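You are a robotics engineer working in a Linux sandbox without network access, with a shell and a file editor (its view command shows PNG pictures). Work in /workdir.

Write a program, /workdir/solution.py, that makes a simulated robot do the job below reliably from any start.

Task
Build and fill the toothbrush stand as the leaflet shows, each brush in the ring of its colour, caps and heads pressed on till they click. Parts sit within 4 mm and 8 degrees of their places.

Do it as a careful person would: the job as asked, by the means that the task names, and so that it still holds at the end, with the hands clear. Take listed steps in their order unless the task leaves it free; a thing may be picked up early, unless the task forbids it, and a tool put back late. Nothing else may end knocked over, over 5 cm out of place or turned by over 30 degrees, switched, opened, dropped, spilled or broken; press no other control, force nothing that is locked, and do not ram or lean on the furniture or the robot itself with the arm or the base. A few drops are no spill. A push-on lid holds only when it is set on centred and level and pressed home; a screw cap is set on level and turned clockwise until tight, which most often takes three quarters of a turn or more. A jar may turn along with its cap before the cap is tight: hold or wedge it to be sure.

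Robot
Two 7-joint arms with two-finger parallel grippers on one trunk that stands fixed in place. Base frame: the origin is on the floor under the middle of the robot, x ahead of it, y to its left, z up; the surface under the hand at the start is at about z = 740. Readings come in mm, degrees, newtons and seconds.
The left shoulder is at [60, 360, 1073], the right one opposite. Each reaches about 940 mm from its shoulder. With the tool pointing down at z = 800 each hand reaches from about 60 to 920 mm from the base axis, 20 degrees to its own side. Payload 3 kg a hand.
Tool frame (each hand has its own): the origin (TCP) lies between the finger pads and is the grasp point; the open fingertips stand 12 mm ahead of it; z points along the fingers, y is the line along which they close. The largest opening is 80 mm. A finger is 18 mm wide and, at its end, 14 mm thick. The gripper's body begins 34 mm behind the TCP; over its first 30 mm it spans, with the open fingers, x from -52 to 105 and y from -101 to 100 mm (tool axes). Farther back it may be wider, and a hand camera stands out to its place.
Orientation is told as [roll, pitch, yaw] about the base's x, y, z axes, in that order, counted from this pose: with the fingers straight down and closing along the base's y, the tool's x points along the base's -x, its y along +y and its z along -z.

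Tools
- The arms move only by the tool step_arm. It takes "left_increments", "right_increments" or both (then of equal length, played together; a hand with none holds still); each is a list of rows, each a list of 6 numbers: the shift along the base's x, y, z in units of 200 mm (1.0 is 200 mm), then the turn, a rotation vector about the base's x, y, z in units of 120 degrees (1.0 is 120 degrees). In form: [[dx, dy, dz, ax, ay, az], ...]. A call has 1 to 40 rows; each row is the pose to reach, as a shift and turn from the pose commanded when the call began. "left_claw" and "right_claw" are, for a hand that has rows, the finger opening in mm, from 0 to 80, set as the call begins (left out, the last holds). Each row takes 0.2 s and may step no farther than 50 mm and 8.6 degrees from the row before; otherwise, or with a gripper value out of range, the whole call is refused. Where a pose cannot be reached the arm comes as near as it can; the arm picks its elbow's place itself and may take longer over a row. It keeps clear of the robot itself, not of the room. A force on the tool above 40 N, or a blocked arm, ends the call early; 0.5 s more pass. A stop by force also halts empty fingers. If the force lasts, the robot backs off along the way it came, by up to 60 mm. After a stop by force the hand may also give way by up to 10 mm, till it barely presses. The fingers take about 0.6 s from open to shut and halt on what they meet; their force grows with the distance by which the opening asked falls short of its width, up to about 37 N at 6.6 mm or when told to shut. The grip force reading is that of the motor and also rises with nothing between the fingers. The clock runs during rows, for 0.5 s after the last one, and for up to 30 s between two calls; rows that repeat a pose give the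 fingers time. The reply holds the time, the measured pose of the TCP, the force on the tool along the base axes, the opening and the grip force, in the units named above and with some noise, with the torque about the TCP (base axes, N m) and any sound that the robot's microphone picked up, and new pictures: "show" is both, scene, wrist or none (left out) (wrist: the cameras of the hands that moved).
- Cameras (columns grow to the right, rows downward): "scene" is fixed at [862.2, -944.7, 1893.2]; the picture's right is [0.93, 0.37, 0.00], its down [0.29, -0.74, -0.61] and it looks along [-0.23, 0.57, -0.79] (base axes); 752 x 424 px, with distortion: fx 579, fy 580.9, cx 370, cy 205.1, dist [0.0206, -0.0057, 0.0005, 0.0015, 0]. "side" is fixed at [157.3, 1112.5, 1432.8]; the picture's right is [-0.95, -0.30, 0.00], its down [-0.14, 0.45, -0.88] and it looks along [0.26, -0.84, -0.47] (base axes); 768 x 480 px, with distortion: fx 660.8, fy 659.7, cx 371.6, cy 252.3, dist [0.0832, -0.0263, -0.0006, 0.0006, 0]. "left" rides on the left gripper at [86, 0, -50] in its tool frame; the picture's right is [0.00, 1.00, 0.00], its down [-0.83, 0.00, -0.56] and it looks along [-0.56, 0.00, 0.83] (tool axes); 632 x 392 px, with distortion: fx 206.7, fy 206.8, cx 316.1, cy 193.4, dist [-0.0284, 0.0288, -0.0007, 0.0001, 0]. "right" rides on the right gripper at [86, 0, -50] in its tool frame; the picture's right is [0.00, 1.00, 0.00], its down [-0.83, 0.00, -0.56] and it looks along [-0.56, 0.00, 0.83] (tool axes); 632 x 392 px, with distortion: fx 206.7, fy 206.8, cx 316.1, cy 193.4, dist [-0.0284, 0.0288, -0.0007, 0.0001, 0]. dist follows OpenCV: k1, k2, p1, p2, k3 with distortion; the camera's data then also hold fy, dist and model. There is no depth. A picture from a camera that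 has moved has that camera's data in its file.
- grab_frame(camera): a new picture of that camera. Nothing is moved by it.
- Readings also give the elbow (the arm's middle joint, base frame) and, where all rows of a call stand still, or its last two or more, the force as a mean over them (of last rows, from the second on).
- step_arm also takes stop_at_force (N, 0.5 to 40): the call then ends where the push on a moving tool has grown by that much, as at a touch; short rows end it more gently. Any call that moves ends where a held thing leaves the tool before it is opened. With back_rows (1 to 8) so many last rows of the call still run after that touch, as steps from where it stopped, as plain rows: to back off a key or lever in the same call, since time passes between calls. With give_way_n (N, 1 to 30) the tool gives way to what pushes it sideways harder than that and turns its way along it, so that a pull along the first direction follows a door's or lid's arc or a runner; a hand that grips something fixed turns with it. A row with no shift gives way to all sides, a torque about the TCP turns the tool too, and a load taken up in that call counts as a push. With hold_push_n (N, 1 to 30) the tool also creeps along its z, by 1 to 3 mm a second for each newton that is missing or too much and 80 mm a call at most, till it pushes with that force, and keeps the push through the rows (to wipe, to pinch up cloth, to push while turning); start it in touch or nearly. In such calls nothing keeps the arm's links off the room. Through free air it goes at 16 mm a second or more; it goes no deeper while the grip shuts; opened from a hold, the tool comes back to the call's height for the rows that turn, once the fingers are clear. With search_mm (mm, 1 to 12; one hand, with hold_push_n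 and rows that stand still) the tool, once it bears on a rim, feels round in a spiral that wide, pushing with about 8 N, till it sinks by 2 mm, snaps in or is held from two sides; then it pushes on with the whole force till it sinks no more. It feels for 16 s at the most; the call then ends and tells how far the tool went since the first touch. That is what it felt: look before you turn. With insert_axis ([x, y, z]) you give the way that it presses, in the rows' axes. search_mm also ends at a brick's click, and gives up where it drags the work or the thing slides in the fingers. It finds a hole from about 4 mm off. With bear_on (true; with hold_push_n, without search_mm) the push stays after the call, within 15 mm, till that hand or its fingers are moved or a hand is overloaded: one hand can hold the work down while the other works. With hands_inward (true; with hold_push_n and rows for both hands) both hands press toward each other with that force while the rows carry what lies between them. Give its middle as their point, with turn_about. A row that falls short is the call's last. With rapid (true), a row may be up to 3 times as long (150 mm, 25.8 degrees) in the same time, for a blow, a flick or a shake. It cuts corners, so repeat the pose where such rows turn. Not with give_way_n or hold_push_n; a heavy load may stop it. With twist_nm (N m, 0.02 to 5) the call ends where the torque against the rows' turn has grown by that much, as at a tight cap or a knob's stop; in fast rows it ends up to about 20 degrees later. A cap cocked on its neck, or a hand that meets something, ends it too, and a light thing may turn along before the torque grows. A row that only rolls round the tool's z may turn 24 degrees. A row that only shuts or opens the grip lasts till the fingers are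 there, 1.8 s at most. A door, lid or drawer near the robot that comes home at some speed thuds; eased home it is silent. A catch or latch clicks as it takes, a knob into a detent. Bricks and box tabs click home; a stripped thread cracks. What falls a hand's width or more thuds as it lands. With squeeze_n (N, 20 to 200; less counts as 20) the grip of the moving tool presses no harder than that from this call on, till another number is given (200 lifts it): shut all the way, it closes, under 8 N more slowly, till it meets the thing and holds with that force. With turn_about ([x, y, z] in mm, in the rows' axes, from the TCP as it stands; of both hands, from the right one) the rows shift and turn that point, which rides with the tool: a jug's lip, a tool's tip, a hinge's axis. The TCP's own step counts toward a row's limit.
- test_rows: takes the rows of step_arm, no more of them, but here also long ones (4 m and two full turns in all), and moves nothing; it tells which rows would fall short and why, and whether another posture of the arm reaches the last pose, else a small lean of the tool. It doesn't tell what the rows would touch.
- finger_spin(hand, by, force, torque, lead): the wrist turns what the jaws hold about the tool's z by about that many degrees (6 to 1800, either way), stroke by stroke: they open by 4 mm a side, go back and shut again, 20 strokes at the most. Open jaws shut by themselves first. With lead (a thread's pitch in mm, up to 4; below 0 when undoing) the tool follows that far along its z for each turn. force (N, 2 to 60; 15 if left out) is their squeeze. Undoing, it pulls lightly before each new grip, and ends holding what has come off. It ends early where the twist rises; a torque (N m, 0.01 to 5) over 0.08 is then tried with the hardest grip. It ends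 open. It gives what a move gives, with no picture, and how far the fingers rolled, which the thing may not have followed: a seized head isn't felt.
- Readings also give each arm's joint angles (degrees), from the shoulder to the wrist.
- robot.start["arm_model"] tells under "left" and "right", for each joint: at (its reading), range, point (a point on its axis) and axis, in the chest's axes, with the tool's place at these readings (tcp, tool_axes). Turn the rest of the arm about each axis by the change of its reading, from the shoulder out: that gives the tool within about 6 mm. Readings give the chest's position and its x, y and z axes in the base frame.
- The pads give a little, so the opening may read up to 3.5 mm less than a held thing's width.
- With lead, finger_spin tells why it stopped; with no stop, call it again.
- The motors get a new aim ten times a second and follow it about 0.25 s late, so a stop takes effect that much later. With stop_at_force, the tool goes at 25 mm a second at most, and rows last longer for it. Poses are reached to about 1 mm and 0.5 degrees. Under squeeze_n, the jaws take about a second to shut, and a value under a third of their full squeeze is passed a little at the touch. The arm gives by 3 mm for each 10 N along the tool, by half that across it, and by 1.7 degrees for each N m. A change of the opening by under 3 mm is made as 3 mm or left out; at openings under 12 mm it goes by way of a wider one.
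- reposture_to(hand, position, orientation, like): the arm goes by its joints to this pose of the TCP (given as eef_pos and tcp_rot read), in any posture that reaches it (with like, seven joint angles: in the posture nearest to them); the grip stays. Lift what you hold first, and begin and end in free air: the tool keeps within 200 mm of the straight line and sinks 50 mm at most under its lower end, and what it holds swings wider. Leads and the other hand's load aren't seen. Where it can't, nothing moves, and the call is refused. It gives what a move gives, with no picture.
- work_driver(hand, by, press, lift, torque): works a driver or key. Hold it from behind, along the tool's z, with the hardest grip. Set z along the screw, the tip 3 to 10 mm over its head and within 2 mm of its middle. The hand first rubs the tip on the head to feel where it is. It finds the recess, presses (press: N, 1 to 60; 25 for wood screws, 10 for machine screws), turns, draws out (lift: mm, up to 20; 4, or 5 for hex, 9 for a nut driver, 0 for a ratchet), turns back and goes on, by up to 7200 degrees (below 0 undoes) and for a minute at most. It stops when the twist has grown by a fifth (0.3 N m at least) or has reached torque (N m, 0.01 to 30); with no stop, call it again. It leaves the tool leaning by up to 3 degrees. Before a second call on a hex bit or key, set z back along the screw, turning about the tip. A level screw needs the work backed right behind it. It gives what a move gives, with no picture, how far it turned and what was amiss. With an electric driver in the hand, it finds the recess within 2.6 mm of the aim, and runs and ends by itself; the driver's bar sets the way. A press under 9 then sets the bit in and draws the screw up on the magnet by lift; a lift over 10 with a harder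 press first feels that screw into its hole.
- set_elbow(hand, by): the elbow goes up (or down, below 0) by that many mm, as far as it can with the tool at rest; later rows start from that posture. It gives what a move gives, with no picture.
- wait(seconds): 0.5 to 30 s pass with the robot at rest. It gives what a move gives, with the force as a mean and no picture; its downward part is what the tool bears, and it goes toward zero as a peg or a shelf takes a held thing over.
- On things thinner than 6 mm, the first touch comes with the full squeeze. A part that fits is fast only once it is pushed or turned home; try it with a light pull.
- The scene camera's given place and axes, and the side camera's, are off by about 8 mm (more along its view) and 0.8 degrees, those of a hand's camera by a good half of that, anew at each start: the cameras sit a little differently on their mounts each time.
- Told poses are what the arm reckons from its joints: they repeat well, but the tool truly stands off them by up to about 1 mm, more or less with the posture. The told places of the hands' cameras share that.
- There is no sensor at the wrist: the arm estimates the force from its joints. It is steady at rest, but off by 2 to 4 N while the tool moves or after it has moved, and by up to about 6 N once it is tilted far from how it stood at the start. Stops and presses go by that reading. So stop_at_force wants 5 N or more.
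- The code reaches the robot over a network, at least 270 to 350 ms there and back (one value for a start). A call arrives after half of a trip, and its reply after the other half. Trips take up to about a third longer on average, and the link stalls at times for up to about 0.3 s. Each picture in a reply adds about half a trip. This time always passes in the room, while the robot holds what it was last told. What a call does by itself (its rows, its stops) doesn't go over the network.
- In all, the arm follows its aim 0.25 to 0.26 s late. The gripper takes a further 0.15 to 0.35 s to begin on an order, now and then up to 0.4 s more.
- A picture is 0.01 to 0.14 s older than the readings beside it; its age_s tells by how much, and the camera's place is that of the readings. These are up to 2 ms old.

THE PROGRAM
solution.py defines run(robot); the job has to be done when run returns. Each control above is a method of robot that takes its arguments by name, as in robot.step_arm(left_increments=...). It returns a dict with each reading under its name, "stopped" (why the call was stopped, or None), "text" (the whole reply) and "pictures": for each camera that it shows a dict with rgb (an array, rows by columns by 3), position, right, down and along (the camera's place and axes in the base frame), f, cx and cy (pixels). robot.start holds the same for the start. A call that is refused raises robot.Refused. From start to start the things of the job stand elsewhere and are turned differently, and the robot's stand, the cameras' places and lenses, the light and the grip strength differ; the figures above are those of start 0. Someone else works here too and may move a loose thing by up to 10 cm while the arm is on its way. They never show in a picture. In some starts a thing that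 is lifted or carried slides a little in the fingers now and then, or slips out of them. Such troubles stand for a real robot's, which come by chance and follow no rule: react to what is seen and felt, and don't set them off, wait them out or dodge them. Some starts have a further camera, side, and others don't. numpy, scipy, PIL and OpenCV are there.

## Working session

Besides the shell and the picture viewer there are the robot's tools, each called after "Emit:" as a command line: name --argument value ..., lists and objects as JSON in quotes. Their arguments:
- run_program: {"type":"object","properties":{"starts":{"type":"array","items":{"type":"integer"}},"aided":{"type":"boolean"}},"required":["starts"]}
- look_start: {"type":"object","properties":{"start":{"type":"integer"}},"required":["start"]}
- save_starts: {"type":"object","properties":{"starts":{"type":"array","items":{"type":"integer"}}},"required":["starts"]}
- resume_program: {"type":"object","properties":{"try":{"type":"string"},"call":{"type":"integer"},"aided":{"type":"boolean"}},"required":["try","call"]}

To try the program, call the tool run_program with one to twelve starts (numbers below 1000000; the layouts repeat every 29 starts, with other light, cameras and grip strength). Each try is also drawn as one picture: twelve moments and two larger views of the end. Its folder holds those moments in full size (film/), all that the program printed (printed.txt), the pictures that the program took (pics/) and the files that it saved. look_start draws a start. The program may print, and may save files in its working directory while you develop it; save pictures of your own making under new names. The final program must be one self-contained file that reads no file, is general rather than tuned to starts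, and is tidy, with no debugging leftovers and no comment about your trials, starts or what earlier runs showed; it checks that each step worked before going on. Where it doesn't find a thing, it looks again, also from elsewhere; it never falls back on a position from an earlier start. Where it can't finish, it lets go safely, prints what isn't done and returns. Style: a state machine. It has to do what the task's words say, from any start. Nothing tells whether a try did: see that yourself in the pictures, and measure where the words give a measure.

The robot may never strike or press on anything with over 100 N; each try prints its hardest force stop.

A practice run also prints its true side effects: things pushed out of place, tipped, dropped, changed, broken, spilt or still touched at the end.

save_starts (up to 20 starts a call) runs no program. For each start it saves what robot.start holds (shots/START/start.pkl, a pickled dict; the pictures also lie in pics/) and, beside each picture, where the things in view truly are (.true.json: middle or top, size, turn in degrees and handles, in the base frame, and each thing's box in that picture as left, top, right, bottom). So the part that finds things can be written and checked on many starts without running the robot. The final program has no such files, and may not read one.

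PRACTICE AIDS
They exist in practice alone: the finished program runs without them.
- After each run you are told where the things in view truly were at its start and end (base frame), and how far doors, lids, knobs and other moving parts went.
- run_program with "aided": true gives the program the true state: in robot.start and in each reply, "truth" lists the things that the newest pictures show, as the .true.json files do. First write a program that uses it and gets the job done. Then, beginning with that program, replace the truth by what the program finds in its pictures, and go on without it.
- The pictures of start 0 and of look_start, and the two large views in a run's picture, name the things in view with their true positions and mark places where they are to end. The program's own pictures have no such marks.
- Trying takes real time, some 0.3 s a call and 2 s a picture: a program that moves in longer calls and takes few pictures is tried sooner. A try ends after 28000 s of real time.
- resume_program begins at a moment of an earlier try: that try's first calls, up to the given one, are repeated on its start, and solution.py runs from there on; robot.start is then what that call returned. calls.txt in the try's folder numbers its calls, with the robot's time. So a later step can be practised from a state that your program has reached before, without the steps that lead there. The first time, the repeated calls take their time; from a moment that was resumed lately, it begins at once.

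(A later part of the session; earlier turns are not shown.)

```bash
cd /workdir/runs/009_start100; sed -n 1,175p log.txt | cut -c1-190
```

```text
== survey #0 None 
   #1 t1 l n2 [ 646.2  208.8 1090. ] h0/0 e[-0.1 -0.3  0. ] 0.0 F[-0.7, 0.2, -0.6] w80.0    
   #2 t2 r n2 [ 555.3 -233.8 1089.4] h-0/0 e[ 0.1  0.  -0.6] 0.0 F[-0.6, 0.0, 0.2] w80.0    
   #3 t6 r n11 [ 360.7 -679.6 1090.4] h-20/0 e[0.7 0.4 0.4] 0.2 F[-0.1, -0.3, -0.4] w80.0    
   #4 t9 l n9 [ 469.8  479.9 1090.4] h0/20 e[-0.2 -0.1  0.4] 0.1 F[-2.7, 0.8, -1.0] w80.0    LOOK
   #5 t12 l n9 [ 560.8  340.4 1089.8] h60/15 e[ 0.8  0.4 -0.2] 0.2 F[-1.8, 0.6, -1.3] w80.0    LOOK
   #6 t15 l n9 [ 619.5  330.4 1090. ] h-0/5 e[-0.5  0.4  0. ] 0.1 F[-1.1, -0.1, -1.4] w80.0    LOOK
   #7 t18 l n11 [ 560.1  219.  1089.8] h-70/15 e[ 0.1 -1.  -0.2] 0.3 F[-1.3, -0.3, -1.0] w80.0    LOOK
   #8 t21 l n10 [ 400.1  130.7 1089.6] h-0/20 e[ 0.1  0.7 -0.4] 0.2 F[-1.7, 1.2, -1.2] w80.0    LOOK
   #9 t25 l n12 [ 358.9  679.9 1090.2] h20/0 e[-1.1 -0.1  0.2] 0.3 F[0.3, -1.3, -1.1] w80.0    
   #10 t28 r n6 [ 469.  -481.1 1090.5] h-0/20 e[-1.  -1.1  0.5] 0.3 F[0.1, -1.2, 0.2] w80.0    LOOK
   #11 t30 r n9 [ 559.7 -339.7 1089. ] h-60/15 e[-0.3  0.3 -1. ] 0.4 F[0.5, 1.2, 0.5] w80.0    LOOK
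   #12 t33 r n9 [ 620.5 -330.9 1090.7] h-0/5 e[ 0.5 -0.9  0.7] 0.1 F[-0.7, -0.2, 0.2] w80.0    LOOK
   #13 t36 r n11 [ 559.8 -219.3 1090. ] h70/15 e[-0.2  0.7  0. ] 0.4 F[-0.2, -0.2, -1.0] w80.0    LOOK
   #14 t40 r n11 [ 399.9 -130.3 1090.1] h-0/20 e[-0.1 -0.3  0.1] 0.4 F[0.0, 0.7, -0.3] w80.0    LOOK
   #15 t44 r n12 [ 361.3 -678.8 1089.8] h-20/0 e[ 1.3  1.2 -0.2] 0.2 F[-1.5, 0.9, 0.3] w80.0    
== identify #15 None 
  search base 0.74 [675.8 -27.2 740. ] y178.2 l0.0 1.0s
  search rest 0.65 [781.2 290.6 740. ] y-95.6 l0.0 0.8s
  search holder 0.71 [593.4 264.2 740. ] y66.3 l0.0 0.6s
  calib [('left', [-0.54, 3.76, -0.51, 0.52, 0.32, 0.54]), ('right', [3.72, -0.7, -5.71, -0.06, -0.23, -0.35])]
  search base 0.99 [673.3 -23.3 740. ] y178.2 l0.0 1.0s
  search rest 0.89 [772.6 291.5 740. ] y-96.1 l0.0 1.6s
  search holder 0.95 [591.6 266.4 740. ] y65.8 l0.0 0.7s
  search leaflet 0.97 [884.1 -38.4 740. ] y-99.2 l0.0 0.4s
  search rack 0.85 [ 711.8 -246.3  740. ] y-85.5 l0.0 2.4s
  search cup 0.94 [602.4 408.4 740. ] y-1.6 l0.0 0.4s
  search cup 0.92 [632.5 508.1 740. ] y-4.6 l0.0 0.3s
  search dispenser 0.71 [461.3 -15.3 740. ] y-0.5 l0.0 0.4s
  search timer 0.62 [ 541.2 -171.2  740. ] y-0.9 l0.0 0.4s
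  search cap 0.97 [470.1 134.9 740. ] y0.8 l0.0 0.3s
  search cap 0.97 [603.8 135.3 740. ] y0.8 l0.0 0.3s
== refine #15 None 
   #16 t57 l n3 [ 361.1  680.2 1090.3] h20/0 e[1.1 0.2 0.3] 0.1 F[-1.2, -1.2, -0.9] w80.0    
   #18 t62 r n20 [679.  -28.4 887.5] h-40/20 e[-0.4  0.   0.5] 0.4 F[-1.0, -1.0, 0.1] w80.0    LOOK
   #20 t67 r n11 [671.2 -32.1 886.8] h-100/20 e[-0.8 -0.9 -0.2] 0.5 F[0.0, -0.1, -0.5] w80.0    LOOK
   cannot follow right [672.  -15.5 887. ] 100 right hand would fall short: row 4, 5 (row 4: joint 7 at its end (1 is at the shoulder); short by 2.0 mm and 125.0 degrees; another posture of 
   cannot follow right [669.4 -16.4 887. ] 120 right hand would fall short: row 4, 5 (row 4: joint 7 at its end (1 is at the shoulder); short by 1.0 mm and 106.0 degrees; another posture of 
   cannot follow right [665.8 -26.  887. ] -160 right hand would fall short: row 2, 3 (row 2: joint 7 at its end (1 is at the shoulder); short by 2.0 mm and 23.0 degrees; another posture of 
   #25 t73 r n19 [645.5 -33.5 883.7] h20/5 e[ 0.7  0.2 -0.4] 0.3 F[-0.9, 0.9, 0.4] w80.0    LOOK
   #27 t78 r n14 [672.1 -15.1 886.8] h100/19 e[ 0.1  0.4 -0.2] 0.6 F[0.0, 1.2, 0.0] w80.0    LOOK
   #28 t83 r n19 [ 359.3 -680.4 1090.5] h-20/0 e[-0.7 -0.4  0.5] 0.2 F[-1.1, 0.8, -0.1] w80.0    
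   #30 t88 l n21 [676.7 -16.5 886.4] h60/20 e[-0.6 -0.1 -0.6] 0.3 F[-1.2, 0.8, -2.2] w80.0    LOOK
   #32 t94 l n22 [670.3 -28.9 887.6] h-105/20 e[0.3 0.2 0.6] 0.4 F[-0.8, -0.3, -1.0] w80.0    
   #33 t96 l n5 [669.5 -30.8 886.6] h-120/20 e[ 0.1 -0.6 -0.4] 0.2 F[-0.5, -0.2, -0.5] w80.0    LOOK
   #35 t100 l n11 [665.5 -23.2 887.6] h180/20 e[0.1 0.1 0.6] 0.1 F[-0.6, 0.9, -0.4] w80.0    LOOK
   #37 t105 l n19 [658.1   3.  883.5] h-60/5 e[-0.1  0.  -0.6] 0.1 F[-1.5, 0.3, -1.5] w80.0    LOOK
  calib [('left', [-0.7, 3.79, -0.1, 0.52, 0.29, 0.51]), ('right', [3.39, -1.04, -5.6, -0.1, -0.23, -0.35])]
== next_step #37 None 
== plan #37 ('board', 'white', -122) 
   #38 t113 l n19 [ 359.4  680.1 1090.5] h20/0 e[-0.6  0.1  0.5] 0.3 F[-0.9, 0.4, -0.9] w80.0    
== approach #39 ('board', 'white', -122) board right cost 8.2 spin 180 spot None
   #40 t119 r n24 [580.1 239.  897.2] h64/7 e[ 0.2  0.2 -0.2] 0.2 F[-0.2, 1.8, -0.9] w64.0    LOOK
  fit board v1 d(tool)[0.14, -0.64, 0.3] r[-0.  -0.  -0.3] -> [580.4 238.4 744.7] y64.6 l0.0 q0.88/76 c0.64
   #41 t121 r n3 [580.3 239.1 847.2] h65/7 e[-0.1  0.7  0.1] 0.1 F[-0.3, 0.7, 0.5] w64.0    LOOK
  fit board v1 d(tool)[-0.12, 0.09, 0.26] r[-0.  -0.  -0.3] -> [580.4 238.6 744.4] y64.9 l0.0 q0.90/76 c0.49
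  fit board v2 d(tool)[-0.14, -0.04, 0.16] r[-0.1 -0.  -0.4] -> [580.5 238.7 744.3] y65.4 l0.0 q0.93/148 c0.56
== grasp #41 ('board', 'white', -122) 
   #42 t122 r n1 [580.8 238.  841.7] h65/7 e[ 0.3 -0.7  0.5] 0.2 F[-0.1, 1.4, 0.7] w64.0    
   #43 t125 r n13 [580.4 238.6 797.3] h65/7 e[-0.1 -0.1 -0.4] 0.2 F[-0.5, 0.0, 1.2] w64.0 {'stop_at_force': 10}   
   #44 t126 r n1 [580.5 238.5 797.5] h65/7 e[ 0.1 -0.1  0.2] 0.0 F[-0.5, 0.0, 1.1] w64.0    LOOK
  fit board v1 d(tool)[-0.82, 0.17, -0.06] r[-0.  -0.  -0.1] -> [580.7 239.5 744.5] y65.4 l0.0 q0.77/77 c0.22
   #45 t128 r n2 [579.6 238.5 886. ] h65/7 e[-0.7 -0.6 -1.2] 0.2 F[-0.1, 0.8, 0.3] w64.0    
== find #45 ('board', 'white', -122) 
   #47 t134 r n21 [585.4 246.2 947.6] h-97/17 e[1.1 0.7 1.2] 0.3 F[-0.2, 0.6, 0.4] w80.0    
   #48 t135 r n7 [584.9 246.1 947.4] h-99/17 e[-0.1 -0.4 -7.6] 20.9 F[0.6, -0.2, 0.1] w80.0    LOOK
   #50 t140 r n17 [458.7 238.2 917.7] h-0/12 e[-0.2 -0.5  0.1] 0.5 F[0.8, 1.5, -0.2] w80.0    LOOK
   #52 t144 r n11 [518.8 133.6 918.1] h60/12 e[-0.9  0.2  0.5] 0.4 F[-1.0, 0.2, -0.4] w80.0    LOOK
  search holder 0.96 [593.3 266.  740. ] y-114.7 l0.0 0.4s
== plan #52 ('board', 'white', -122) 
== approach #53 ('board', 'white', -122) board right cost 8.2 spin 0 spot None
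   #54 t147 r n6 [581.3 238.6 897. ] h66/7 e[ 0.7 -0.1 -0.4] 0.4 F[-1.4, -0.3, 0.9] w64.0    LOOK
  fit board v1 d(tool)[0.02, 0.03, 0.26] r[ 0.  -0.   0.2] -> [580.6 238.8 744.7] y-113.9 l0.0 q0.90/76 c0.85
   #55 t149 r n3 [580.8 238.9 846.9] h66/7 e[ 0.2  0.1 -0.2] 0.4 F[-0.9, 1.2, 0.8] w64.0    LOOK
  fit board v1 d(tool)[0.16, 0.0, 0.17] r[ 0.  -0.   0.2] -> [580.5 238.6 744.5] y-114.1 l0.0 q0.86/76 c0.77
  fit board v2 d(tool)[-0.32, -0.01, 0.31] r[ 0.  -0.   0.2] -> [580.7 239.  744.3] y-114.3 l0.0 q0.91/148 c0.81
== grasp #55 ('board', 'white', -122) 
   #56 t150 r n1 [580.4 239.1 840.7] h66/7 e[-0.3  0.1 -0.2] 0.4 F[-1.1, 1.0, 0.4] w64.0    
   #57 t154 r n13 [580.3 238.7 798.4] h66/7 e[-0.4 -0.3  0.7] 0.3 F[-0.6, -0.4, -0.2] w64.0 {'stop_at_force': 10}   
   #58 t155 r n1 [580.2 238.8 798.2] h66/7 e[-0.1  0.1 -0.2] 0.0 F[-0.4, -0.4, -0.1] w64.0    LOOK
  fit board v1 d(tool)[-0.61, -0.17, -0.6] r[-0. -0. -0.] -> [581.  239.4 744.9] y-114.3 l0.0 q0.76/76 c0.49
  fit board v3 d(tool)[0.93, 0.08, -0.11] r[-0. -0.  0.] -> [580.6 238.6 744.9] y-114.3 l0.0 q0.87/228 c0.69
   #59 t158 r n2 [580.1 238.9 798.2] h66/7 e[-0.1  0.1  0. ] 0.0 F[-0.7, -0.3, 0.0] w43.3 {'squeeze_n': 200}   LOOK
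  fit board v1 d(tool)[-0.01, 0.7, -0.0] r[-0. -0. -0.] -> [579.9 238.9 744.9] y-114.3 l0.0 q0.72/64 c0.46
== carry #59 ('board', 'white', -122) 
   #60 t162 r n18 [794.7 -67.5 851.2] h-2/7 e[ 0.2 -0.2 -0.1] 0.3 F[1.2, 2.2, -1.4] w43.3    LOOK
== align #60 ('board', 'white', -122) 
  fit board v1 d(tool)[-1.31, 0.02, 0.6] r[-0.  -1.4  0. ] -> [796.  -67.7 797.5] y178.3 l1.4 q0.58/75 c0.95
  fit base v1 d(tool)[-0.72, 0.73, -0.0] r[0.  0.  0.1] -> [674.4 -22.8 740.1] y178.1 l0.0 q0.94/276 c1.00
   #61 t164 r n3 [795.8 -66.4 818.4] h-2/6 e[ 0.7  0.5 -0.4] 0.2 F[-1.1, 0.1, 0.1] w43.3    LOOK
  fit board v1 d(tool)[0.06, 0.01, -0.01] r[-0.   0.1 -0. ] -> [795.7 -66.3 764.7] y178.3 l0.1 q0.54/75 c0.99
  fit base v2 d(tool)[-0.08, -0.08, -0.0] r[-0.  0. -0.] -> [674.5 -22.9 740.1] y178.1 l0.0 q0.92/528 c1.00
== insert #61 ('board', 'white', -122) target [795.1 -66.9 748. ] y178.1 l0.0
   #62 t166 r n1 [794.9 -66.7 815. ] h-2/5 e[-0.3  0.3  0.8] 0.4 F[-0.8, 1.1, 0.4] w43.3    
   #63 t167 r n2 [795.6 -67.5 814. ] h-2/5 e[ 0.1 -0.4 -0.2] 0.1 F[-1.1, 1.0, -0.1] w43.3    
   #64 t168 r n2 [794.9 -67.  814. ] h-2/5 e[-0.5  0.1 -0.2] 0.0 F[-1.1, 1.4, 0.2] w43.3    
   #65 t169 r n2 [795.7 -67.5 814.1] h-2/5 e[ 0.3 -0.4 -0.1] 0.0 F[-1.2, 1.5, 0.0] w43.3    
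   #66 t170 r n2 [795.8 -67.5 814.1] h-2/5 e[ 0.4 -0.4 -0.1] 0.0 F[-1.3, 1.4, 0.0] w43.3    
   #67 t173 r n17 [795.  -67.  811.1] h-2/5 e[-0.8  0.5 16.4] 0.1 F[-1.3, 0.8, 0.4] w43.3 {'stop_at_force': 8}  stopped in row 8 (right hand): the force on the tool changed by as muc 
== missed #67 ('board', 'white', -122) height 9.4 err [-0.5  0.1  9.4] heard 
   #68 t174 r n2 [795.6 -66.8 836.3] h-2/5 e[ 0.6  0.2 -0.4] 0.1 F[-0.4, 1.1, -1.1] w43.3    LOOK
== align #68 ('board', 'white', -122) 
  fit board v1 d(tool)[1.48, 0.01, -1.17] r[-0.   1.6 -0. ] -> [793.6 -66.5 783.6] y177.9 l2.0 q0.61/75 c0.99
  fit base v1 d(tool)[0.03, -0.15, -0.34] r[-0.   0.  -0.1] -> [674.4 -23.1 740.4] y178.2 l0.1 q0.91/268 c1.00
   #69 t176 r n2 [794.9 -67.4 818.4] h-2/7 e[-0.4 -0.3  0.4] 0.3 F[-1.7, 0.9, -0.1] w43.3    LOOK
  fit board v1 d(tool)[-1.54, 0.01, 0.86] r[ 0.  -1.7  0. ] -> [796.5 -67.3 765. ] y178.4 l1.8 q0.56/75 c0.94
  fit base v2 d(tool)[-0.04, -0.02, -0.02] r[-0.  0. -0.] -> [674.4 -23.1 740.5] y178.2 l0.1 q0.92/516 c1.00
== insert #69 ('board', 'white', -122) target [795.2 -66.9 748.3] y178.2 l0.1
   #70 t177 r n1 [795.4 -67.2 814.2] h-2/5 e[ 0.  -0.1  0.1] 0.3 F[-1.6, 0.8, -0.2] w43.3    
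   #71 t179 r n2 [795.8 -66.9 813.9] h-2/5 e[ 0.4  0.1 -0.2] 0.0 F[-1.8, 0.8, -0.1] w43.3    
   #72 t180 r n2 [795.8 -66.9 813.8] h-2/5 e[ 0.4  0.1 -0.3] 0.0 F[-1.7, 0.8, 0.0] w43.3    
   #73 t181 r n2 [794.5 -67.2 813.9] h-2/5 e[-0.9 -0.2 -0.2] 0.0 F[-0.7, 1.5, 0.3] w43.3    
   #74 t183 r n2 [795.7 -66.9 814.7] h-2/5 e[0.3 0.1 0.6] 0.0 F[-1.1, 1.5, 0.0] w43.3    
   #75 t185 r n17 [796.2 -66.7 810.5] h-2/5 e[ 0.5  0.2 15.9] 0.0 F[-0.9, 2.2, -0.7] w43.3 {'stop_at_force': 8}  stopped in row 8 (right hand): the force on the tool changed by as muc 
== missed #75 ('board', 'white', -122) height 8.9 err [0.8 0.3 8.9] heard 
   #76 t186 r n2 [795.  -67.  836.9] h-2/5 e[-1.2 -0.3  0.3] 0.0 F[-1.0, 0.1, 0.2] w43.3    LOOK
== align #76 ('board', 'white', -122) 
  fit board v1 d(tool)[1.38, 0.02, -0.04] r[ 0.   1.5 -0. ] -> [793.4 -66.8 783.4] y177.9 l1.6 q0.56/75 c0.99
  fit base v1 d(tool)[0.14, 0.07, 0.2] r[-0.   0.   0.1] -> [674.3 -23.  740.2] y178.2 l0.1 q0.91/268 c1.00
   #77 t188 r n2 [796.  -67.6 818.7] h-2/7 e[ 0.8 -0.4  0.2] 0.4 F[-0.5, 1.5, -0.3] w43.3    LOOK
  fit board v1 d(tool)[-1.67, 0.01, 0.36] r[ 0.  -1.8 -0. ] -> [797.4 -67.2 765. ] y178.4 l1.7 q0.61/75 c1.00
  fit base v2 d(tool)[-0.17, -0.05, -0.14] r[-0.  0. -0.] -> [674.5 -23.1 740.4] y178.2 l0.1 q0.90/519 c0.99
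== insert #77 ('board', 'white', -122) target [795.2 -66.9 748.1] y178.2 l0.1
   #78 t189 r n1 [795.1 -66.6 813.9] h-2/6 e[-0.3  0.6 -0.4] 0.5 F[0.1, 1.9, -0.8] w43.3    
   #79 t191 r n2 [795.  -67.2 814.8] h-2/5 e[ 0.1 -0.2  0.5] 0.5 F[0.0, 1.7, -1.2] w43.3    
   #80 t192 r n2 [795.1 -67.3 813.5] h-2/5 e[-0.3 -0.1 -0.8] 0.0 F[0.1, 1.9, -0.8] w43.3    
   #81 t193 r n2 [795.6 -66.8 814.6] h-2/5 e[0.2 0.4 0.3] 0.0 F[0.1, 1.6, -0.7] w43.3    
   #82 t195 r n2 [795.2 -67.3 814.4] h-2/5 e[-0.2 -0.1  0.1] 0.0 F[0.1, 2.0, -0.9] w43.3    
   #83 t197 r n17 [795.6 -67.5 811.1] h-2/5 e[ 0.4 -0.2 16.3] 0.0 F[0.1, 1.1, -0.2] w43.3 {'stop_at_force': 8}  stopped in row 8 (right hand): the force on the tool changed by as muc 
== missed #83 ('board', 'white', -122) height 9.3 err [ 0.2 -0.3  9.3] heard 
   #84 t201 r n3 [796.7 -67.5 801. ] h-2/6 e[  1.1   0.  -10.1] 0.5 F[-1.0, 1.8, 1.5] w43.3 {'hold_push_n': 10, 'search_mm': 4, 'insert_axis': [0, 0, -1]}  stopped in row 3 (right hand): it 
   #85 t203 r n6 [796.8 -67.5 801. ] h-2/6 e[0.1 0.  6.2] 0.1 F[-0.4, 1.8, 0.5] w43.3 {'stop_at_force': 8}  stopped in row 5 (right hand): the force on the tool changed by as muc 
== release #85 ('board', 'white', -122) height -0.8 err [ 1.9 -0.3 -0.8] heard 
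   #86 t204 r n2 [796.8 -67.5 801. ] h-2/6 e[0. 0. 0.] 0.1 F[-0.3, 1.7, 0.3] w64.4 {'squeeze_n': 200}   
== verify #86 ('board', 'white', -122) 
   #87 t206 r n5 [796.6 -67.4 847.9] h-2/6 e[-0.2  0.1 -0.6] 0.0 F[-0.9, 0.2, -0.5] w64.4    LOOK
   #88 t208 r n4 [797.  -67.8 891.5] h-2/6 e[ 0.2 -0.3  1. ] 0.1 F[-0.9, 2.0, 0.2] w64.4    LOOK
  fit board v2 d(tool)[0.62, 0.2, 0.12] r[-0.2  0.3 -0.1] -> [794.6 -66.7 747.9] y178.3 l0.5 q0.73/152 c0.87
== next_step #88 ('board', 'white', -122) 
== plan #88 ('board', 'white', 122) 
   #89 t214 r n19 [ 360.1 -680.1 1089.7] h-20/0 e[ 0.1 -0.1 -0.3] 0.2 F[-1.0, 0.2, -0.1] w64.4    
== approach #90 ('board', 'white', 122) board left cost 3.0 spin 0 spot None
   #91 t218 l n14 [605.7 293.8 896. ] h-25/14 e[ 0.6  0.4 -0.7] 0.1 F[-1.0, 0.4, -1.1] w30.4    LOOK
  fit board v1 d(tool)[0.51, -0.23, 0.14] r[ 0.1 -0.  -0.3] -> [604.5 293.4 744.3] y-114.8 l0.0 q0.80/75 c1.00
   #92 t219 l n3 [603.9 292.8 847.6] h-25/14 e[-0.6 -0.6  0.9] 0.3 F[-1.4, 0.2, -0.9] w30.4    LOOK
  fit board v1 d(tool)[-0.43, 0.09, -0.04] r[ 0.  0. -0.] -> [605.  293.3 744.2] y-114.8 l0.0 q0.76/75 c0.95
  fit board v2 d(tool)[0.2, -0.04, -0.05] r[ 0.  -0.  -0.1] -> [604.8 293.4 744.3] y-114.7 l0.0 q0.80/150 c0.98
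== grasp #92 ('board', 'white', 122) 
   #93 t221 l n1 [604.7 293.7 841.2] h-25/14 e[-0.1  0.3 -0.4] 0.1 F[-0.4, 0.4, -1.1] w30.4    
   #94 t224 l n13 [605.6 293.2 798.2] h-25/14 e[ 0.8 -0.2 -0.3] 0.4 F[-1.6, 1.1, -1.4] w30.4 {'stop_at_force': 10}   
   #95 t225 l n1 [605.6 293.3 798.4] h-25/14 e[0.  0.1 0.2] 0.0 F[-1.6, 1.1, -1.5] w30.4    LOOK
  fit board v1 d(tool)[-0.13, 0.6, -0.53] r[ 0.   0.  -0.1] -> [605.3 293.8 744.8] y-114.6 l0.0 q0.67/74 c0.90
  fit board v3 d(tool)[0.77, -0.13, -0.33] r[ 0.   0.  -0.2] -> [604.6 294.  745.3] y-114.4 l0.0 q0.78/228 c0.94
   #96 t227 l n2 [605.6 293.3 798.4] h-25/14 e[0. 0. 0.] 0.0 F[-1.6, 1.1, -1.4] w10.1 {'squeeze_n': 200}   LOOK
  fit board v1 d(tool)[-0.02, 0.27, -0.0] r[-0.  0. -0.] -> [604.7 294.2 745.3] y-114.4 l0.0 q0.58/46 c0.93
== carry #96 ('board', 'white', 122) 
   #97 t232 l n18 [550.2 -60.1 851.1] h-92/14 e[-0.6  0.2  0. ] 0.4 F[0.0, 0.0, -1.3] w10.1    LOOK
== align #97 ('board', 'white', 122) 
  fit board v1 d(tool)[-0.59, -0.0, -0.04] r[-0.  -0.7 -0. ] -> [550.6 -59.7 797.9] y178.5 l0.9 q0.66/52 c0.92
  fit base v1 d(tool)[-0.41, -0.5, -0.21] r[ 0.  -0.  -0.1] -> [674.  -23.5 740.1] y178.3 l0.0 q0.93/498 c0.99
   #98 t234 l n3 [550.5 -61.  818.3] h-92/14 e[ 0.1 -0.1  0.1] 0.3 F[-0.9, -0.5, -0.6] w10.1    LOOK
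  fit board v1 d(tool)[-0.45, -0.0, -0.49] r[-0.  -0.5 -0. ] -> [550.9 -60.1 765.6] y178.1 l0.2 q0.19/53 c0.92
  fit base v2 d(tool)[0.06, 0.05, -0.2] r[ 0. -0.  0.] -> [674.  -23.5 740.3] y178.3 l0.1 q0.93/908 c0.99
== insert #98 ('board', 'white', 122) target [550.9 -59.8 748.5] y178.3 l0.1
   #99 t235 l n1 [550.7 -61.  813.5] h-92/14 e[ 0.2 -0.1 -0.6] 0.3 F[-0.7, 0.7, -0.8] w10.1    
   #100 t239 l n16 [551.3 -60.9 801.6] h-92/14 e[0.6 0.1 7. ] 0.0 F[0.2, 0.1, 0.6] w10.1 {'stop_at_force': 8}  stopped in row 14 (left hand): the force on the tool changed by as muc 
== release #100 ('board', 'white', 122) height 0.0 err [ 0.7 -0.1  0. ] heard 
   #101 t241 l n2 [551.3 -60.9 801.6] h-92/14 e[0. 0. 0.] 0.0 F[0.3, -0.1, 0.3] w30.0 {'squeeze_n': 200}   
== verify #101 ('board', 'white', 122) 
   #102 t243 l n5 [550.6 -61.2 848.6] h-92/14 e[-0.7 -0.3 -0.3] 0.0 F[0.6, 1.4, -0.8] w30.0    LOOK
   #103 t244 l n4 [551.5 -60.6 891. ] h-92/14 e[0.2 0.3 0.1] 0.0 F[0.2, -1.3, -1.3] w30.0    LOOK
  fit board v2 d(tool)[-0.67, -0.56, 0.66] r[ 0.5  0.  -0.9] -> [550.3 -60.2 747.7] y179.3 l0.3 q0.65/140 c0.90
== next_step #103 ('board', 'white', 122) 
== plan #103 ('shelf', 'white', 0) 
== approach #104 ('shelf', 'white', 0) shelf left cost 0.2 spin 0 spot None
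```

```bash
cd /workdir/runs/009_start100; sed -n '176,$p' log.txt | grep -v '^   #' | grep -v -E '^== (next_step|verify|grasp|carry|align|plan)' | cut -c1-150 | sed -n 1,175p
```

```text
  fit shelf v1 d(tool)[-0.82, -0.55, -0.62] r[-0.  0. -0.] -> [779.7 291.7 757.6] y-95.8 l0.0 q0.96/450 c0.98
  fit shelf v1 d(tool)[0.06, -0.02, -0.27] r[-0.  0. -0.] -> [779.7 291.7 757.9] y-95.7 l0.1 q0.90/440 c0.89
  fit shelf v2 d(tool)[0.01, 0.0, 0.02] r[-0.  0.  0.] -> [779.7 291.6 757.9] y-95.7 l0.1 q0.93/890 c0.91
  fit shelf v1 d(tool)[-0.18, -0.2, 0.02] r[-0. -0.  0.] -> [779.9 291.8 757.8] y-95.8 l0.1 q0.88/399 c0.87
  fit shelf v3 d(tool)[0.15, 0.12, -0.07] r[-0.  0. -0.] -> [779.8 291.7 757.9] y-95.7 l0.1 q0.92/1287 c0.91
  fit shelf v1 d(tool)[0.07, 0.65, 0.02] r[-0. -0.  0.] -> [779.1 291.7 757.9] y-95.7 l0.1 q0.87/384 c0.89
  fit shelf v1 d(tool)[0.04, -0.0, 0.37] r[-0.   0.1 -0. ] -> [672.7 -63.4 865.4] y178.8 l0.4 q0.82/380 c0.92
  fit base v1 d(tool)[-0.32, 0.71, 0.34] r[0.  0.  0.1] -> [674.4 -22.8 739.7] y178.2 l0.0 q0.93/175 c0.98
  fit shelf v1 d(tool)[-0.01, -0.03, 0.23] r[0.  0.1 0. ] -> [672.4 -63.  832. ] y178.2 l0.3 q0.82/375 c0.92
  fit base v2 d(tool)[0.02, -0.13, -0.19] r[-0.  0.  0.] -> [674.3 -22.9 739.8] y178.2 l0.0 q0.92/383 c0.96
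== insert #113 ('shelf', 'white', 0) target [672.5 -63.  805.8] y178.3 l0.0
== release #116 ('shelf', 'white', 0) height 1.4 err [ 1.2 -0.   1.4] heard 
  fit shelf v2 d(tool)[-0.44, -0.12, -0.78] r[-0.   0.2  0.2] -> [672.9 -63.2 806.6] y178.2 l0.2 q0.90/803 c0.96
   cannot follow right [794.4 -66.6 832.4] -152 right hand would fall short: row 3, 4, 5, 6, 7, 8 (row 3: joint 7 at its end (1 is at the shoulder); s
   cannot follow right [794.4 -66.6 832.4] -152 right hand would fall short: row 3, 4, 5, 6, 7, 8 (row 3: joint 7 at its end (1 is at the shoulder); s
   cannot follow right [794.4 -66.6 832.4] -152 right hand would fall short: row 3, 4, 5, 6, 7, 8 (row 3: joint 7 at its end (1 is at the shoulder); s
   cannot follow right [794.4 -66.6 832.4] -152 right hand would fall short: row 3, 4, 5, 6, 7, 8 (row 3: joint 7 at its end (1 is at the shoulder); s
   cannot follow right [794.4 -66.6 832.4] -152 right hand would fall short: row 7, 8 (row 7: joint 7 at its end (1 is at the shoulder); short by 263.
   cannot follow right [794.4 -66.6 832.4] -152 right hand would fall short: row 7, 8 (row 7: joint 7 at its end (1 is at the shoulder); short by 191.
   cannot follow right [794.4 -66.6 832.4] -137 right hand would fall short: row 3, 4, 5, 6, 7, 8 (row 3: joint 7 at its end (1 is at the shoulder); s
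   cannot follow right [794.4 -66.6 832.4] -137 right hand would fall short: row 3, 4, 5, 6, 7, 8 (row 3: joint 7 at its end (1 is at the shoulder); s
   cannot follow right [794.4 -66.6 832.4] -152 right hand would fall short: row 8, 9 (row 8: joint 7 at its end (1 is at the shoulder); short by 182.
   cannot follow right [794.4 -66.6 832.4] -137 right hand would fall short: row 3, 4, 5, 6, 7, 8 (row 3: joint 7 at its end (1 is at the shoulder); s
   cannot follow right [794.4 -66.6 832.4] -152 right hand would fall short: row 8, 9 (row 8: joint 7 at its end (1 is at the shoulder); short by 137.
   cannot follow right [794.4 -66.6 832.4] -137 right hand would fall short: row 3, 4, 5, 6, 7, 8 (row 3: joint 7 at its end (1 is at the shoulder); s
   cannot follow right [794.4 -66.6 832.4] -152 right hand would fall short: row 8, 9 (row 8: joint 7 at its end (1 is at the shoulder); short by 142.
   cannot follow right [794.4 -66.6 832.4] -137 right hand would fall short: row 7, 8 (row 7: joint 7 at its end (1 is at the shoulder); short by 157.
   cannot follow right [794.4 -66.6 832.4] -152 right hand would fall short: row 8, 9 (row 8: joint 7 at its end (1 is at the shoulder); short by 109.
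== approach #136 ('cap', 'white', -122) cap right cost 6.5 spin -180 spot None
  fit cap v1 d(tool)[-0.24, -0.28, 0.25] r[ 0.  0. -0.] -> [470.8 134.4 739.8] y1.3 l0.0 q0.79/43 c0.84
  fit cap v1 d(tool)[-0.76, -0.04, 0.31] r[-0.  0.  0.] -> [471.5 134.6 739.6] y1.3 l0.0 q0.70/43 c0.88
  fit cap v2 d(tool)[0.38, 0.02, -0.19] r[0. 0. 0.] -> [471.2 134.5 739.7] y1.3 l0.0 q0.77/86 c0.87
  fit cap v1 d(tool)[-0.04, -0.13, -0.01] r[ 0. -0. -0.] -> [471.2 134.4 739.7] y1.3 l0.0 q0.72/43 c0.76
  fit cap v3 d(tool)[0.14, 0.1, -0.11] r[ 0. -0.  0.] -> [471.1 134.5 739.8] y1.3 l0.0 q0.77/129 c0.83
  fit cap v1 d(tool)[-0.01, -0.02, -0.0] r[-0. -0.  0.] -> [471.1 134.5 739.8] y1.3 l0.0 q0.67/14 c0.64
  fit cap v1 d(tool)[-1.84, 0.0, -0.69] r[-0.  -6.3  0. ] -> [795.5 -66.7 867.1] y-2.0 l6.3 q0.71/27 c0.89
  fit base v1 d(tool)[0.21, 0.04, -0.49] r[0.  0.  0.1] -> [674.1 -22.9 740.5] y178.1 l0.0 q0.94/196 c0.97
  fit board v1 d(tool)[-0.54, -0.01, 0.02] r[0.  0.2 0. ] -> [794.6 -66.6 748.5] y178.2 l0.2 q0.56/23 c0.00
  fit cap v1 d(tool)[0.1, 0.01, 0.28] r[-0.   0.4  0. ] -> [794.7 -66.9 832.4] y-1.8 l0.4 q0.63/26 c0.93
  fit base v2 d(tool)[0.07, -0.02, -0.1] r[-0.  0. -0.] -> [674.  -23.  740.6] y178.1 l0.0 q0.91/391 c0.98
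  fit board v2 d(tool)[-0.54, -0.02, -0.04] r[0.  0.2 0. ] -> [794.6 -66.6 748.6] y178.2 l0.2 q0.52/29 c0.00
== insert #144 ('cap', 'white', -122) target [794.1 -66.7 816.5] y-1.9 l0.0
== missed #150 ('cap', 'white', -122) height 9.5 err [1.  0.3 9.5] heard 
  fit cap v1 d(tool)[-0.41, 0.0, 0.03] r[ 0.  -1.5  0. ] -> [794.6 -66.7 852.1] y-1.9 l1.3 q0.55/27 c0.89
  fit base v1 d(tool)[-0.11, -0.25, 0.11] r[-0.  0.  0.] -> [674.2 -23.2 740.5] y178.1 l0.0 q0.94/198 c0.98
  fit board v1 d(tool)[-0.38, 0.03, -0.02] r[-0.   0.1  0. ] -> [794.6 -66.9 748.4] y178.2 l0.2 q0.56/23 c0.00
  fit cap v1 d(tool)[0.02, 0.0, -0.25] r[-0.   0.1  0. ] -> [794.2 -67.1 833.1] y-1.8 l0.3 q0.61/24 c0.91
  fit base v2 d(tool)[-0.12, -0.09, -0.08] r[-0.  0. -0.] -> [674.3 -23.2 740.5] y178.1 l0.0 q0.93/393 c0.98
  fit board v2 d(tool)[-0.31, 0.07, -0.02] r[0.  0.1 0. ] -> [794.6 -66.9 748.5] y178.2 l0.1 q0.56/30 c0.00
== insert #152 ('cap', 'white', -122) target [794.4 -67.  816.5] y-1.9 l0.0
== press #158 ('cap', 'white', -122) height 1.4 err [0.7 0.5 1.4] heard 
== release #159 ('cap', 'white', -122) height -0.4 err [ 2.9  0.2 -0.4] heard snap
  fit cap v2 d(tool)[-0.36, -0.18, 1.14] r[-0.1  1.   0. ] -> [794.8 -67.1 815.3] y-1.9 l1.1 q0.80/82 c0.97
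== approach #165 ('cap', 'white', 122) cap left cost 4.0 spin -165 spot None
  fit cap v1 d(tool)[-0.27, 0.85, 0.28] r[0. 0. 0.] -> [604.7 135.7 739.7] y6.4 l0.0 q0.79/43 c0.89
  fit cap v1 d(tool)[-0.76, -0.27, 0.22] r[ 0. -0. -0.] -> [605.4 135.3 739.5] y6.4 l0.0 q0.72/43 c0.86
  fit cap v2 d(tool)[0.5, 0.09, -0.26] r[0. 0. 0.] -> [604.9 135.5 739.8] y6.4 l0.0 q0.78/86 c0.87
  fit cap v1 d(tool)[0.2, 0.35, 0.08] r[ 0. -0. -0.] -> [604.7 135.9 739.7] y6.4 l0.0 q0.68/43 c0.82
  fit cap v3 d(tool)[-0.22, -0.23, 0.02] r[ 0.  0. -0.] -> [604.9 135.6 739.7] y6.4 l0.0 q0.77/129 c0.86
  fit cap v1 d(tool)[-0.01, 0.49, -0.0] r[ 0. -0.  0.] -> [605.  136.1 739.7] y6.4 l0.0 q0.75/16 c0.78
  fit cap v1 d(tool)[-0.97, 0.0, -0.8] r[-0.  -3.5  0. ] -> [551.3 -59.2 866.4] y12.9 l3.4 q0.81/27 c0.74
  fit base v1 d(tool)[0.12, 0.33, -0.08] r[ 0.   0.  -0.1] -> [674.2 -22.9 740.1] y178.2 l0.0 q0.94/227 c0.98
  fit board v1 d(tool)[-0.38, -0.47, -0.01] r[-0.1  0.1 -0. ] -> [550.8 -60.  748.1] y179.2 l0.2 q0.57/33 c0.89
  fit cap v1 d(tool)[0.54, 0.0, 0.61] r[-0.   2.1  0. ] -> [551.  -60.4 832.7] y13.3 l1.8 q0.77/26 c0.84
  fit base v2 d(tool)[0.02, -0.06, 0.04] r[0. 0. 0.] -> [674.2 -23.  740. ] y178.2 l0.0 q0.94/454 c0.96
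  fit board v2 d(tool)[-0.23, 0.22, 0.0] r[-0.1  0.1 -0. ] -> [551.  -59.8 748.1] y179.2 l0.3 q0.57/50 c0.89
== insert #173 ('cap', 'white', 122) target [551.3 -60.1 816.1] y13.2 l0.0
== press #179 ('cap', 'white', 122) height 1.8 err [0.6 0.3 1.8] heard 
== release #180 ('cap', 'white', 122) height -0.0 err [ 2.6 -0.1 -0. ] heard snap
  fit cap v2 d(tool)[0.04, 0.44, 0.45] r[ 0.1  1.  -0. ] -> [551.2 -59.7 815.6] y13.2 l1.0 q0.93/84 c0.97
== approach #186 ('handle', 'pink', -78.0) pink handle right cost 1.7 spin 0 spot None
  fit pink handle v1 d(tool)[-0.06, -0.77, -0.11] r[-0.  -0.   0.2] -> [ 734.6 -270.3  746.1] y-85.2 l0.0 q0.82/258 c0.97
  fit pink handle v1 d(tool)[0.26, -0.1, 0.11] r[ 0. -0.  0.] -> [ 734.6 -270.6  746. ] y-85.2 l0.0 q0.83/254 c0.97
  fit pink handle v2 d(tool)[-0.31, 0.04, 0.19] r[-0.  -0.   0.2] -> [ 734.7 -270.3  745.8] y-85.4 l0.0 q0.82/508 c0.99
  fit pink handle v1 d(tool)[-0.62, -0.04, 0.36] r[-0.  -0.   0.2] -> [ 735.2 -269.9  745.5] y-85.6 l0.0 q0.69/221 c0.74
  fit pink handle v3 d(tool)[0.45, 0.04, -0.24] r[-0.  -0.   0.3] -> [ 734.8 -270.2  745.7] y-85.9 l0.0 q0.79/729 c0.90
  fit pink handle v1 d(tool)[-0.06, 0.01, -0.01] r[-0.   0.   0.2] -> [ 734.9 -270.1  745.7] y-86.1 l0.1 q0.64/170 c0.72
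  fit pink handle v1 d(tool)[-2.18, 0.07, -0.6] r[-0.  -1.3  0. ] -> [751.6 -67.2 856.9] y178.6 l1.2 q0.66/233 c0.72
  fit base v1 d(tool)[-0.5, -0.05, 0.14] r[-0.   0.  -0.2] -> [674.5 -23.4 739.9] y178.4 l0.0 q0.97/211 c0.99
  fit shelf v1 d(tool)[-0.17, -0.11, -0.21] r[ 0.1 -0.1  0.1] -> [673.3 -63.8 806.1] y178.3 l0.2 q0.93/395 c0.95
  fit pink handle v1 d(tool)[0.09, -0.03, -0.07] r[0.  0.1 0. ] -> [750.9 -65.5 823.3] y178.1 l0.3 q0.64/232 c0.68
  fit base v2 d(tool)[-0.04, 0.0, -0.04] r[-0.  0.  0.] -> [674.5 -23.4 739.9] y178.3 l0.0 q0.97/452 c0.99
  fit shelf v2 d(tool)[-0.04, 0.05, -0.16] r[ 0.1 -0.1 -0. ] -> [673.4 -63.8 806.3] y178.3 l0.3 q0.94/764 c0.96
== insert #194 ('handle', 'pink', -78.0) target [751.4 -66.2 748.3] y178.3 l0.0
== release #197 ('handle', 'pink', -78.0) height 0.1 err [0.7 0.6 0.1] heard 
  fit pink handle v2 d(tool)[-0.04, -0.52, -0.35] r[ 0.7 -1.  -0.1] -> [751.  -66.5 748.6] y178.5 l1.2 q0.77/407 c0.88
== approach #201 ('handle', 'green', -26.0) green handle right cost 2.5 spin 0 spot None
  fit green handle v1 d(tool)[-0.02, -0.55, -0.02] r[-0. -0. -0.] -> [ 727.  -170.5  746. ] y-85.2 l0.0 q0.77/258 c0.97
  fit green handle v1 d(tool)[0.11, 0.23, 0.05] r[-0.  -0.   0.1] -> [ 726.8 -170.4  746. ] y-85.3 l0.0 q0.74/253 c1.00
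  fit green handle v2 d(tool)[-0.17, -0.09, 0.11] r[-0.  -0.   0.1] -> [ 726.9 -170.3  745.8] y-85.4 l0.0 q0.76/509 c0.99
  fit green handle v1 d(tool)[-1.01, -0.12, 0.62] r[ 0.  -0.   0.1] -> [ 727.7 -169.6  745.2] y-85.5 l0.0 q0.67/221 c0.75
  fit green handle v3 d(tool)[0.66, 0.07, -0.31] r[-0.  -0.   0.2] -> [ 727.2 -170.1  745.5] y-85.7 l0.0 q0.73/728 c0.90
  fit green handle v1 d(tool)[-0.07, 0.32, -0.02] r[ 0.4 -0.   0. ] -> [ 727.  -169.8  745.6] y-85.7 l0.4 q0.58/169 c0.72
  fit green handle v1 d(tool)[-1.76, -0.07, -0.71] r[ 0. -1.  0.] -> [700.5 -66.2 856.6] y178.3 l1.2 q0.65/235 c0.76
  fit base v1 d(tool)[0.13, -0.07, 0.14] r[0. 0. 0.] -> [674.4 -23.3 739.9] y178.3 l0.0 q0.96/277 c0.99
  fit shelf v1 d(tool)[0.31, 0.13, -0.1] r[ 0.1  0.  -0.1] -> [673.1 -63.5 806. ] y178.4 l0.1 q0.91/387 c0.98
  fit green handle v1 d(tool)[0.26, -0.1, 0.21] r[0.  0.2 0. ] -> [699.  -64.7 822.4] y178.4 l0.1 q0.65/236 c0.71
  fit base v2 d(tool)[0.1, -0.1, 0.06] r[-0. -0.  0.] -> [674.2 -23.3 739.8] y178.3 l0.0 q0.98/559 c0.99
  fit shelf v2 d(tool)[0.07, -0.0, -0.27] r[0.1 0.  0. ] -> [672.9 -63.4 806.2] y178.3 l0.2 q0.89/752 c0.98
== insert #209 ('handle', 'green', -26.0) target [698.9 -64.2 748.2] y178.3 l0.0
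== missed #215 ('handle', 'green', -26.0) height 9.7 err [-0.5  1.1  9.7] heard 
  fit green handle v1 d(tool)[0.45, -0.1, 0.52] r[0.  0.3 0. ] -> [698.  -63.4 840.1] y178.3 l0.5 q0.70/236 c0.71
  fit base v1 d(tool)[0.05, 0.17, 0.03] r[-0. -0. -0.] -> [674.3 -23.2 739.8] y178.3 l0.0 q0.96/294 c0.99
  fit shelf v1 d(tool)[0.64, -0.19, -0.12] r[-0. -0.  0.] -> [672.4 -62.9 806.3] y178.3 l0.2 q0.91/378 c0.98
  fit green handle v1 d(tool)[0.24, -0.07, 0.45] r[0.  0.1 0. ] -> [697.7 -63.1 823. ] y178.1 l0.4 q0.70/236 c0.73
  fit base v2 d(tool)[-0.07, 0.05, -0.04] r[-0.  0.  0.] -> [674.4 -23.2 739.8] y178.3 l0.0 q0.98/572 c0.99
  fit shelf v2 d(tool)[0.06, 0.09, -0.04] r[-0.1  0.1 -0. ] -> [672.5 -62.9 806.3] y178.3 l0.2 q0.91/748 c0.97
== insert #217 ('handle', 'green', -26.0) target [698.5 -63.6 748.3] y178.3 l0.0
== missed #223 ('handle', 'green', -26.0) height 9.2 err [ 0.5 -0.6  9.2] heard 
  fit green handle v1 d(tool)[0.22, -0.07, 0.51] r[0.  0.1 0. ] -> [697.7 -63.6 841.1] y178.3 l0.3 q0.71/238 c0.76
  fit base v1 d(tool)[0.24, -0.01, 0.13] r[-0. -0.  0.] -> [674.2 -23.  739.7] y178.3 l0.0 q0.96/290 c0.98
  fit shelf v1 d(tool)[-0.1, 0.05, -0.04] r[-0.  -0.1 -0.1] -> [672.4 -62.7 806.3] y178.3 l0.1 q0.93/379 c0.98
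  fit green handle v1 d(tool)[0.23, -0.11, 0.36] r[0.  0.1 0. ] -> [698.5 -63.9 822.7] y178.3 l0.3 q0.63/239 c0.71
  fit base v2 d(tool)[-0.19, -0.06, 0.08] r[-0. -0. -0.] -> [674.3 -23.2 739.6] y178.3 l0.0 q0.98/567 c0.99
  fit shelf v2 d(tool)[0.11, -0.03, -0.1] r[ 0.1 -0.   0.1] -> [672.5 -62.9 806.3] y178.3 l0.2 q0.92/753 c0.97
== insert #225 ('handle', 'green', -26.0) target [698.5 -63.6 748.3] y178.3 l0.0
== missed #228 ('handle', 'green', -26.0) height 9.7 err [ 0.1 -0.7  9.7] heard 
== release #230 ('handle', 'green', -26.0) height -0.1 err [ 2.7  0.3 -0.1] heard 
  fit green handle v2 d(tool)[-1.22, -1.07, 0.09] r[ 0.6 -0.7  0.4] -> [698.5 -65.2 748.2] y177.9 l0.9 q0.80/404 c0.97
== approach #234 ('handle', 'blue', 26.0) blue handle right cost 1.1 spin 0 spot None
  fit blue handle v1 d(tool)[-0.2, -0.35, 0.08] r[-0.  -0.   0.1] -> [ 738.4 -319.8  745.9] y-85.9 l0.0 q0.85/258 c0.94
  fit blue handle v1 d(tool)[-0.19, -0.03, 0.15] r[-0. -0. -0.] -> [ 738.6 -319.6  745.8] y-85.9 l0.0 q0.82/252 c0.97
  fit blue handle v2 d(tool)[0.03, 0.04, 0.01] r[-0. -0.  0.] -> [ 738.5 -319.6  745.8] y-85.9 l0.0 q0.85/508 c0.96
  fit blue handle v1 d(tool)[0.13, -0.24, 0.13] r[-0.  -0.   0.2] -> [ 738.6 -319.9  745.6] y-86.1 l0.0 q0.73/222 c0.83
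  fit blue handle v3 d(tool)[-0.3, 0.15, 0.16] r[-0. -0. -0.] -> [ 738.7 -319.6  745.5] y-86.1 l0.0 q0.81/728 c0.92
  fit blue handle v1 d(tool)[-0.05, -0.06, -0.01] r[-0.3 -0.   0.1] -> [ 738.8 -319.6  745.5] y-86.2 l0.4 q0.66/168 c0.70
  fit blue handle v1 d(tool)[-1.87, -0.14, -0.55] r[ 0.  -1.1 -0. ] -> [646.1 -63.4 856.4] y178.7 l0.8 q0.68/237 c0.76
  fit base v1 d(tool)[0.05, -0.08, 0.2] r[0.  0.  0.1] -> [674.2 -23.2 739.8] y178.2 l0.0 q0.96/359 c0.97
  fit shelf v1 d(tool)[-0.83, -0.07, -0.17] r[-0.   0.  -0.3] -> [672.9 -63.5 806. ] y178.5 l0.0 q0.84/336 c0.94
  fit blue handle v1 d(tool)[0.02, -0.12, -0.22] r[0. 0. 0.] -> [647.7 -62.4 823.6] y178.2 l0.4 q0.71/235 c0.80
  fit base v2 d(tool)[-0.14, 0.08, -0.05] r[ 0.  0. -0.] -> [674.4 -23.3 739.8] y178.3 l0.0 q0.94/754 c0.97
  fit shelf v2 d(tool)[0.1, -0.05, -0.14] r[ 0.  -0.   0.1] -> [672.9 -63.5 806.2] y178.5 l0.0 q0.84/646 c0.96
== insert #242 ('handle', 'blue', 26.0) target [646.9 -62.8 748.2] y178.3 l0.0
== release #248 ('handle', 'blue', 26.0) height 0.2 err [1.1 0.4 0.2] heard 
  fit blue handle v2 d(tool)[-0.02, -0.34, 0.43] r[ 0.3 -0.2  0.1] -> [646.7 -63.1 747.7] y178.2 l0.4 q0.79/405 c0.82
== approach #252 ('handle', 'orange', 78.0) orange handle right cost 1.4 spin 0 spot None
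  fit orange handle v1 d(tool)[-0.14, -0.32, -0.04] r[-0.  -0.   0.1] -> [ 730.7 -220.2  746. ] y-85.6 l0.0 q0.85/258 c0.74
  fit orange handle v1 d(tool)[0.05, -0.32, -0.06] r[-0.   0.   0.1] -> [ 730.9 -220.5  746.1] y-85.7 l0.0 q0.83/253 c0.82
  fit orange handle v2 d(tool)[-0.05, 0.13, 0.03] r[-0.  -0.   0.2] -> [ 730.9 -220.3  746.1] y-85.9 l0.0 q0.85/511 c0.79
  fit orange handle v1 d(tool)[-0.2, 0.12, 0.23] r[ 0.  -0.   0.2] -> [ 730.9 -220.1  745.8] y-86.1 l0.0 q0.71/225 c0.83
  fit orange handle v3 d(tool)[0.07, -0.04, -0.05] r[-0.  -0.   0.2] -> [ 730.9 -220.2  745.9] y-86.2 l0.0 q0.82/733 c0.83
  fit orange handle v1 d(tool)[-0.02, 0.02, -0.0] r[ 0.1 -0.   0. ] -> [ 730.9 -220.1  745.9] y-86.3 l0.1 q0.72/172 c0.72
  fit orange handle v1 d(tool)[-1.6, -0.11, -0.32] r[ 0.  -0.9 -0. ] -> [595.5 -62.9 856. ] y178.4 l0.8 q0.73/240 c0.73
  fit base v1 d(tool)[0.09, 0.07, -0.09] r[0.  0.  0.2] -> [674.4 -23.2 740.1] y178.1 l0.0 q0.95/396 c1.00
  fit shelf v1 d(tool)[0.26, 0.19, -0.11] r[-0.1 -0.1  0.1] -> [672.8 -63.1 806.2] y178.2 l0.1 q0.77/257 c0.97
  fit orange handle v1 d(tool)[-0.13, -0.07, -0.01] r[ 0.  -0.1 -0. ] -> [594.8 -60.6 822.5] y178.1 l0.3 q0.69/239 c0.71
  fit base v2 d(tool)[0.12, -0.03, 0.17] r[ 0.   0.  -0.1] -> [674.3 -23.1 739.9] y178.2 l0.1 q0.97/782 c0.99
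  fit shelf v2 d(tool)[0.07, 0.05, -0.02] r[0.1 0.1 0. ] -> [672.7 -62.9 806. ] y178.2 l0.1 q0.75/500 c0.98
== insert #260 ('handle', 'orange', 78.0) target [594.8 -60.6 748. ] y178.2 l0.0
== release #266 ('handle', 'orange', 78.0) height 0.3 err [ 0.8 -0.   0.3] heard 
  fit orange handle v2 d(tool)[-0.14, -0.64, -0.33] r[ 0.5 -0.5 -0.2] -> [594.4 -61.1 748.4] y178.3 l0.7 q0.77/402 c0.83
   cannot follow right [750.7 -66.5 896.4] -137 right hand would fall short: row 6, 7 (row 6: joint 7 at its end (1 is at the shoulder); short by 21.0
== approach #271 ('head', 'pink', -78.0) pink head right cost 2.9 spin 0 spot None
  fit pink head v1 d(tool)[-0.63, -0.24, 0.1] r[-0.  -0.  -0.1] -> [ 682.1 -223.6  745.9] y-86.4 l0.0 q0.88/128 c0.81
  fit pink head v1 d(tool)[0.03, -0.16, 0.2] r[-0.  -0.  -0.1] -> [ 682.2 -223.7  745.7] y-86.3 l0.0 q0.84/129 c0.77
  fit pink head v2 d(tool)[-0.32, 0.07, 0.32] r[-0.  -0.  -0.1] -> [ 682.3 -223.5  745.4] y-86.2 l0.0 q0.88/253 c0.80
  fit pink head v1 d(tool)[-0.43, -0.16, -0.09] r[-0.  -0.  -0.2] -> [ 682.7 -223.2  745.5] y-86.0 l0.0 q0.70/134 c0.34
== find #277 ('head', 'pink', -78.0) 
  search rack 0.88 [ 711.8 -246.8  740. ] y-85.9 l0.0 1.2s
   cannot follow right [750.7 -66.5 896.4] -137 right hand would fall short: row 6, 7 (row 6: joint 7 at its end (1 is at the shoulder); short by 21.0
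== approach #285 ('head', 'pink', -78.0) pink head right cost 3.2 spin 0 spot None
  fit pink head v1 d(tool)[-0.2, 0.02, -0.07] r[ 0. -0.  0.] -> [ 682.6 -223.3  745.4] y-86.1 l0.0 q0.84/126 c0.82
  fit pink head v1 d(tool)[0.13, -0.13, 0.02] r[ 0.  -0.  -0.2] -> [ 682.6 -223.5  745.4] y-85.9 l0.0 q0.86/128 c0.75
  fit pink head v2 d(tool)[-0.12, 0.06, 0.06] r[ 0.  -0.  -0.1] -> [ 682.7 -223.3  745.4] y-85.8 l0.0 q0.87/254 c0.78
  fit pink head v1 d(tool)[0.02, 0.08, -0.5] r[-0.  -0.  -0.3] -> [ 682.6 -223.3  745.9] y-85.6 l0.0 q0.71/135 c0.36
== find #291 ('head', 'pink', -78.0) 
  search rack 0.88 [ 712.  -246.6  740. ] y-85.8 l0.0 1.1s
== approach #298 ('head', 'pink', -78.0) pink head right cost 3.1 spin 0 spot None
  fit pink head v1 d(tool)[0.63, -0.04, -0.01] r[-0. -0. -0.] -> [ 682.5 -223.6  745.4] y-85.8 l0.0 q0.87/126 c0.82
  fit pink head v1 d(tool)[-0.29, 0.43, -0.02] r[-0. -0. -0.] -> [ 682.3 -223.1  745.4] y-85.8 l0.0 q0.84/127 c0.77
  fit pink head v2 d(tool)[0.34, -0.14, -0.28] r[ 0. -0.  0.] -> [ 682.2 -223.5  745.7] y-85.8 l0.0 q0.87/253 c0.79
  fit pink head v1 d(tool)[-0.12, -0.18, -0.34] r[-0.  -0.  -0.2] -> [ 682.4 -223.5  746. ] y-85.7 l0.0 q0.70/134 c0.32
== find #304 ('head', 'pink', -78.0) 
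  search rack 0.90 [ 712.1 -246.7  740. ] y-85.9 l0.0 1.2s
== approach #311 ('head', 'pink', -78.0) pink head right cost 3.0 spin 0 spot None
```

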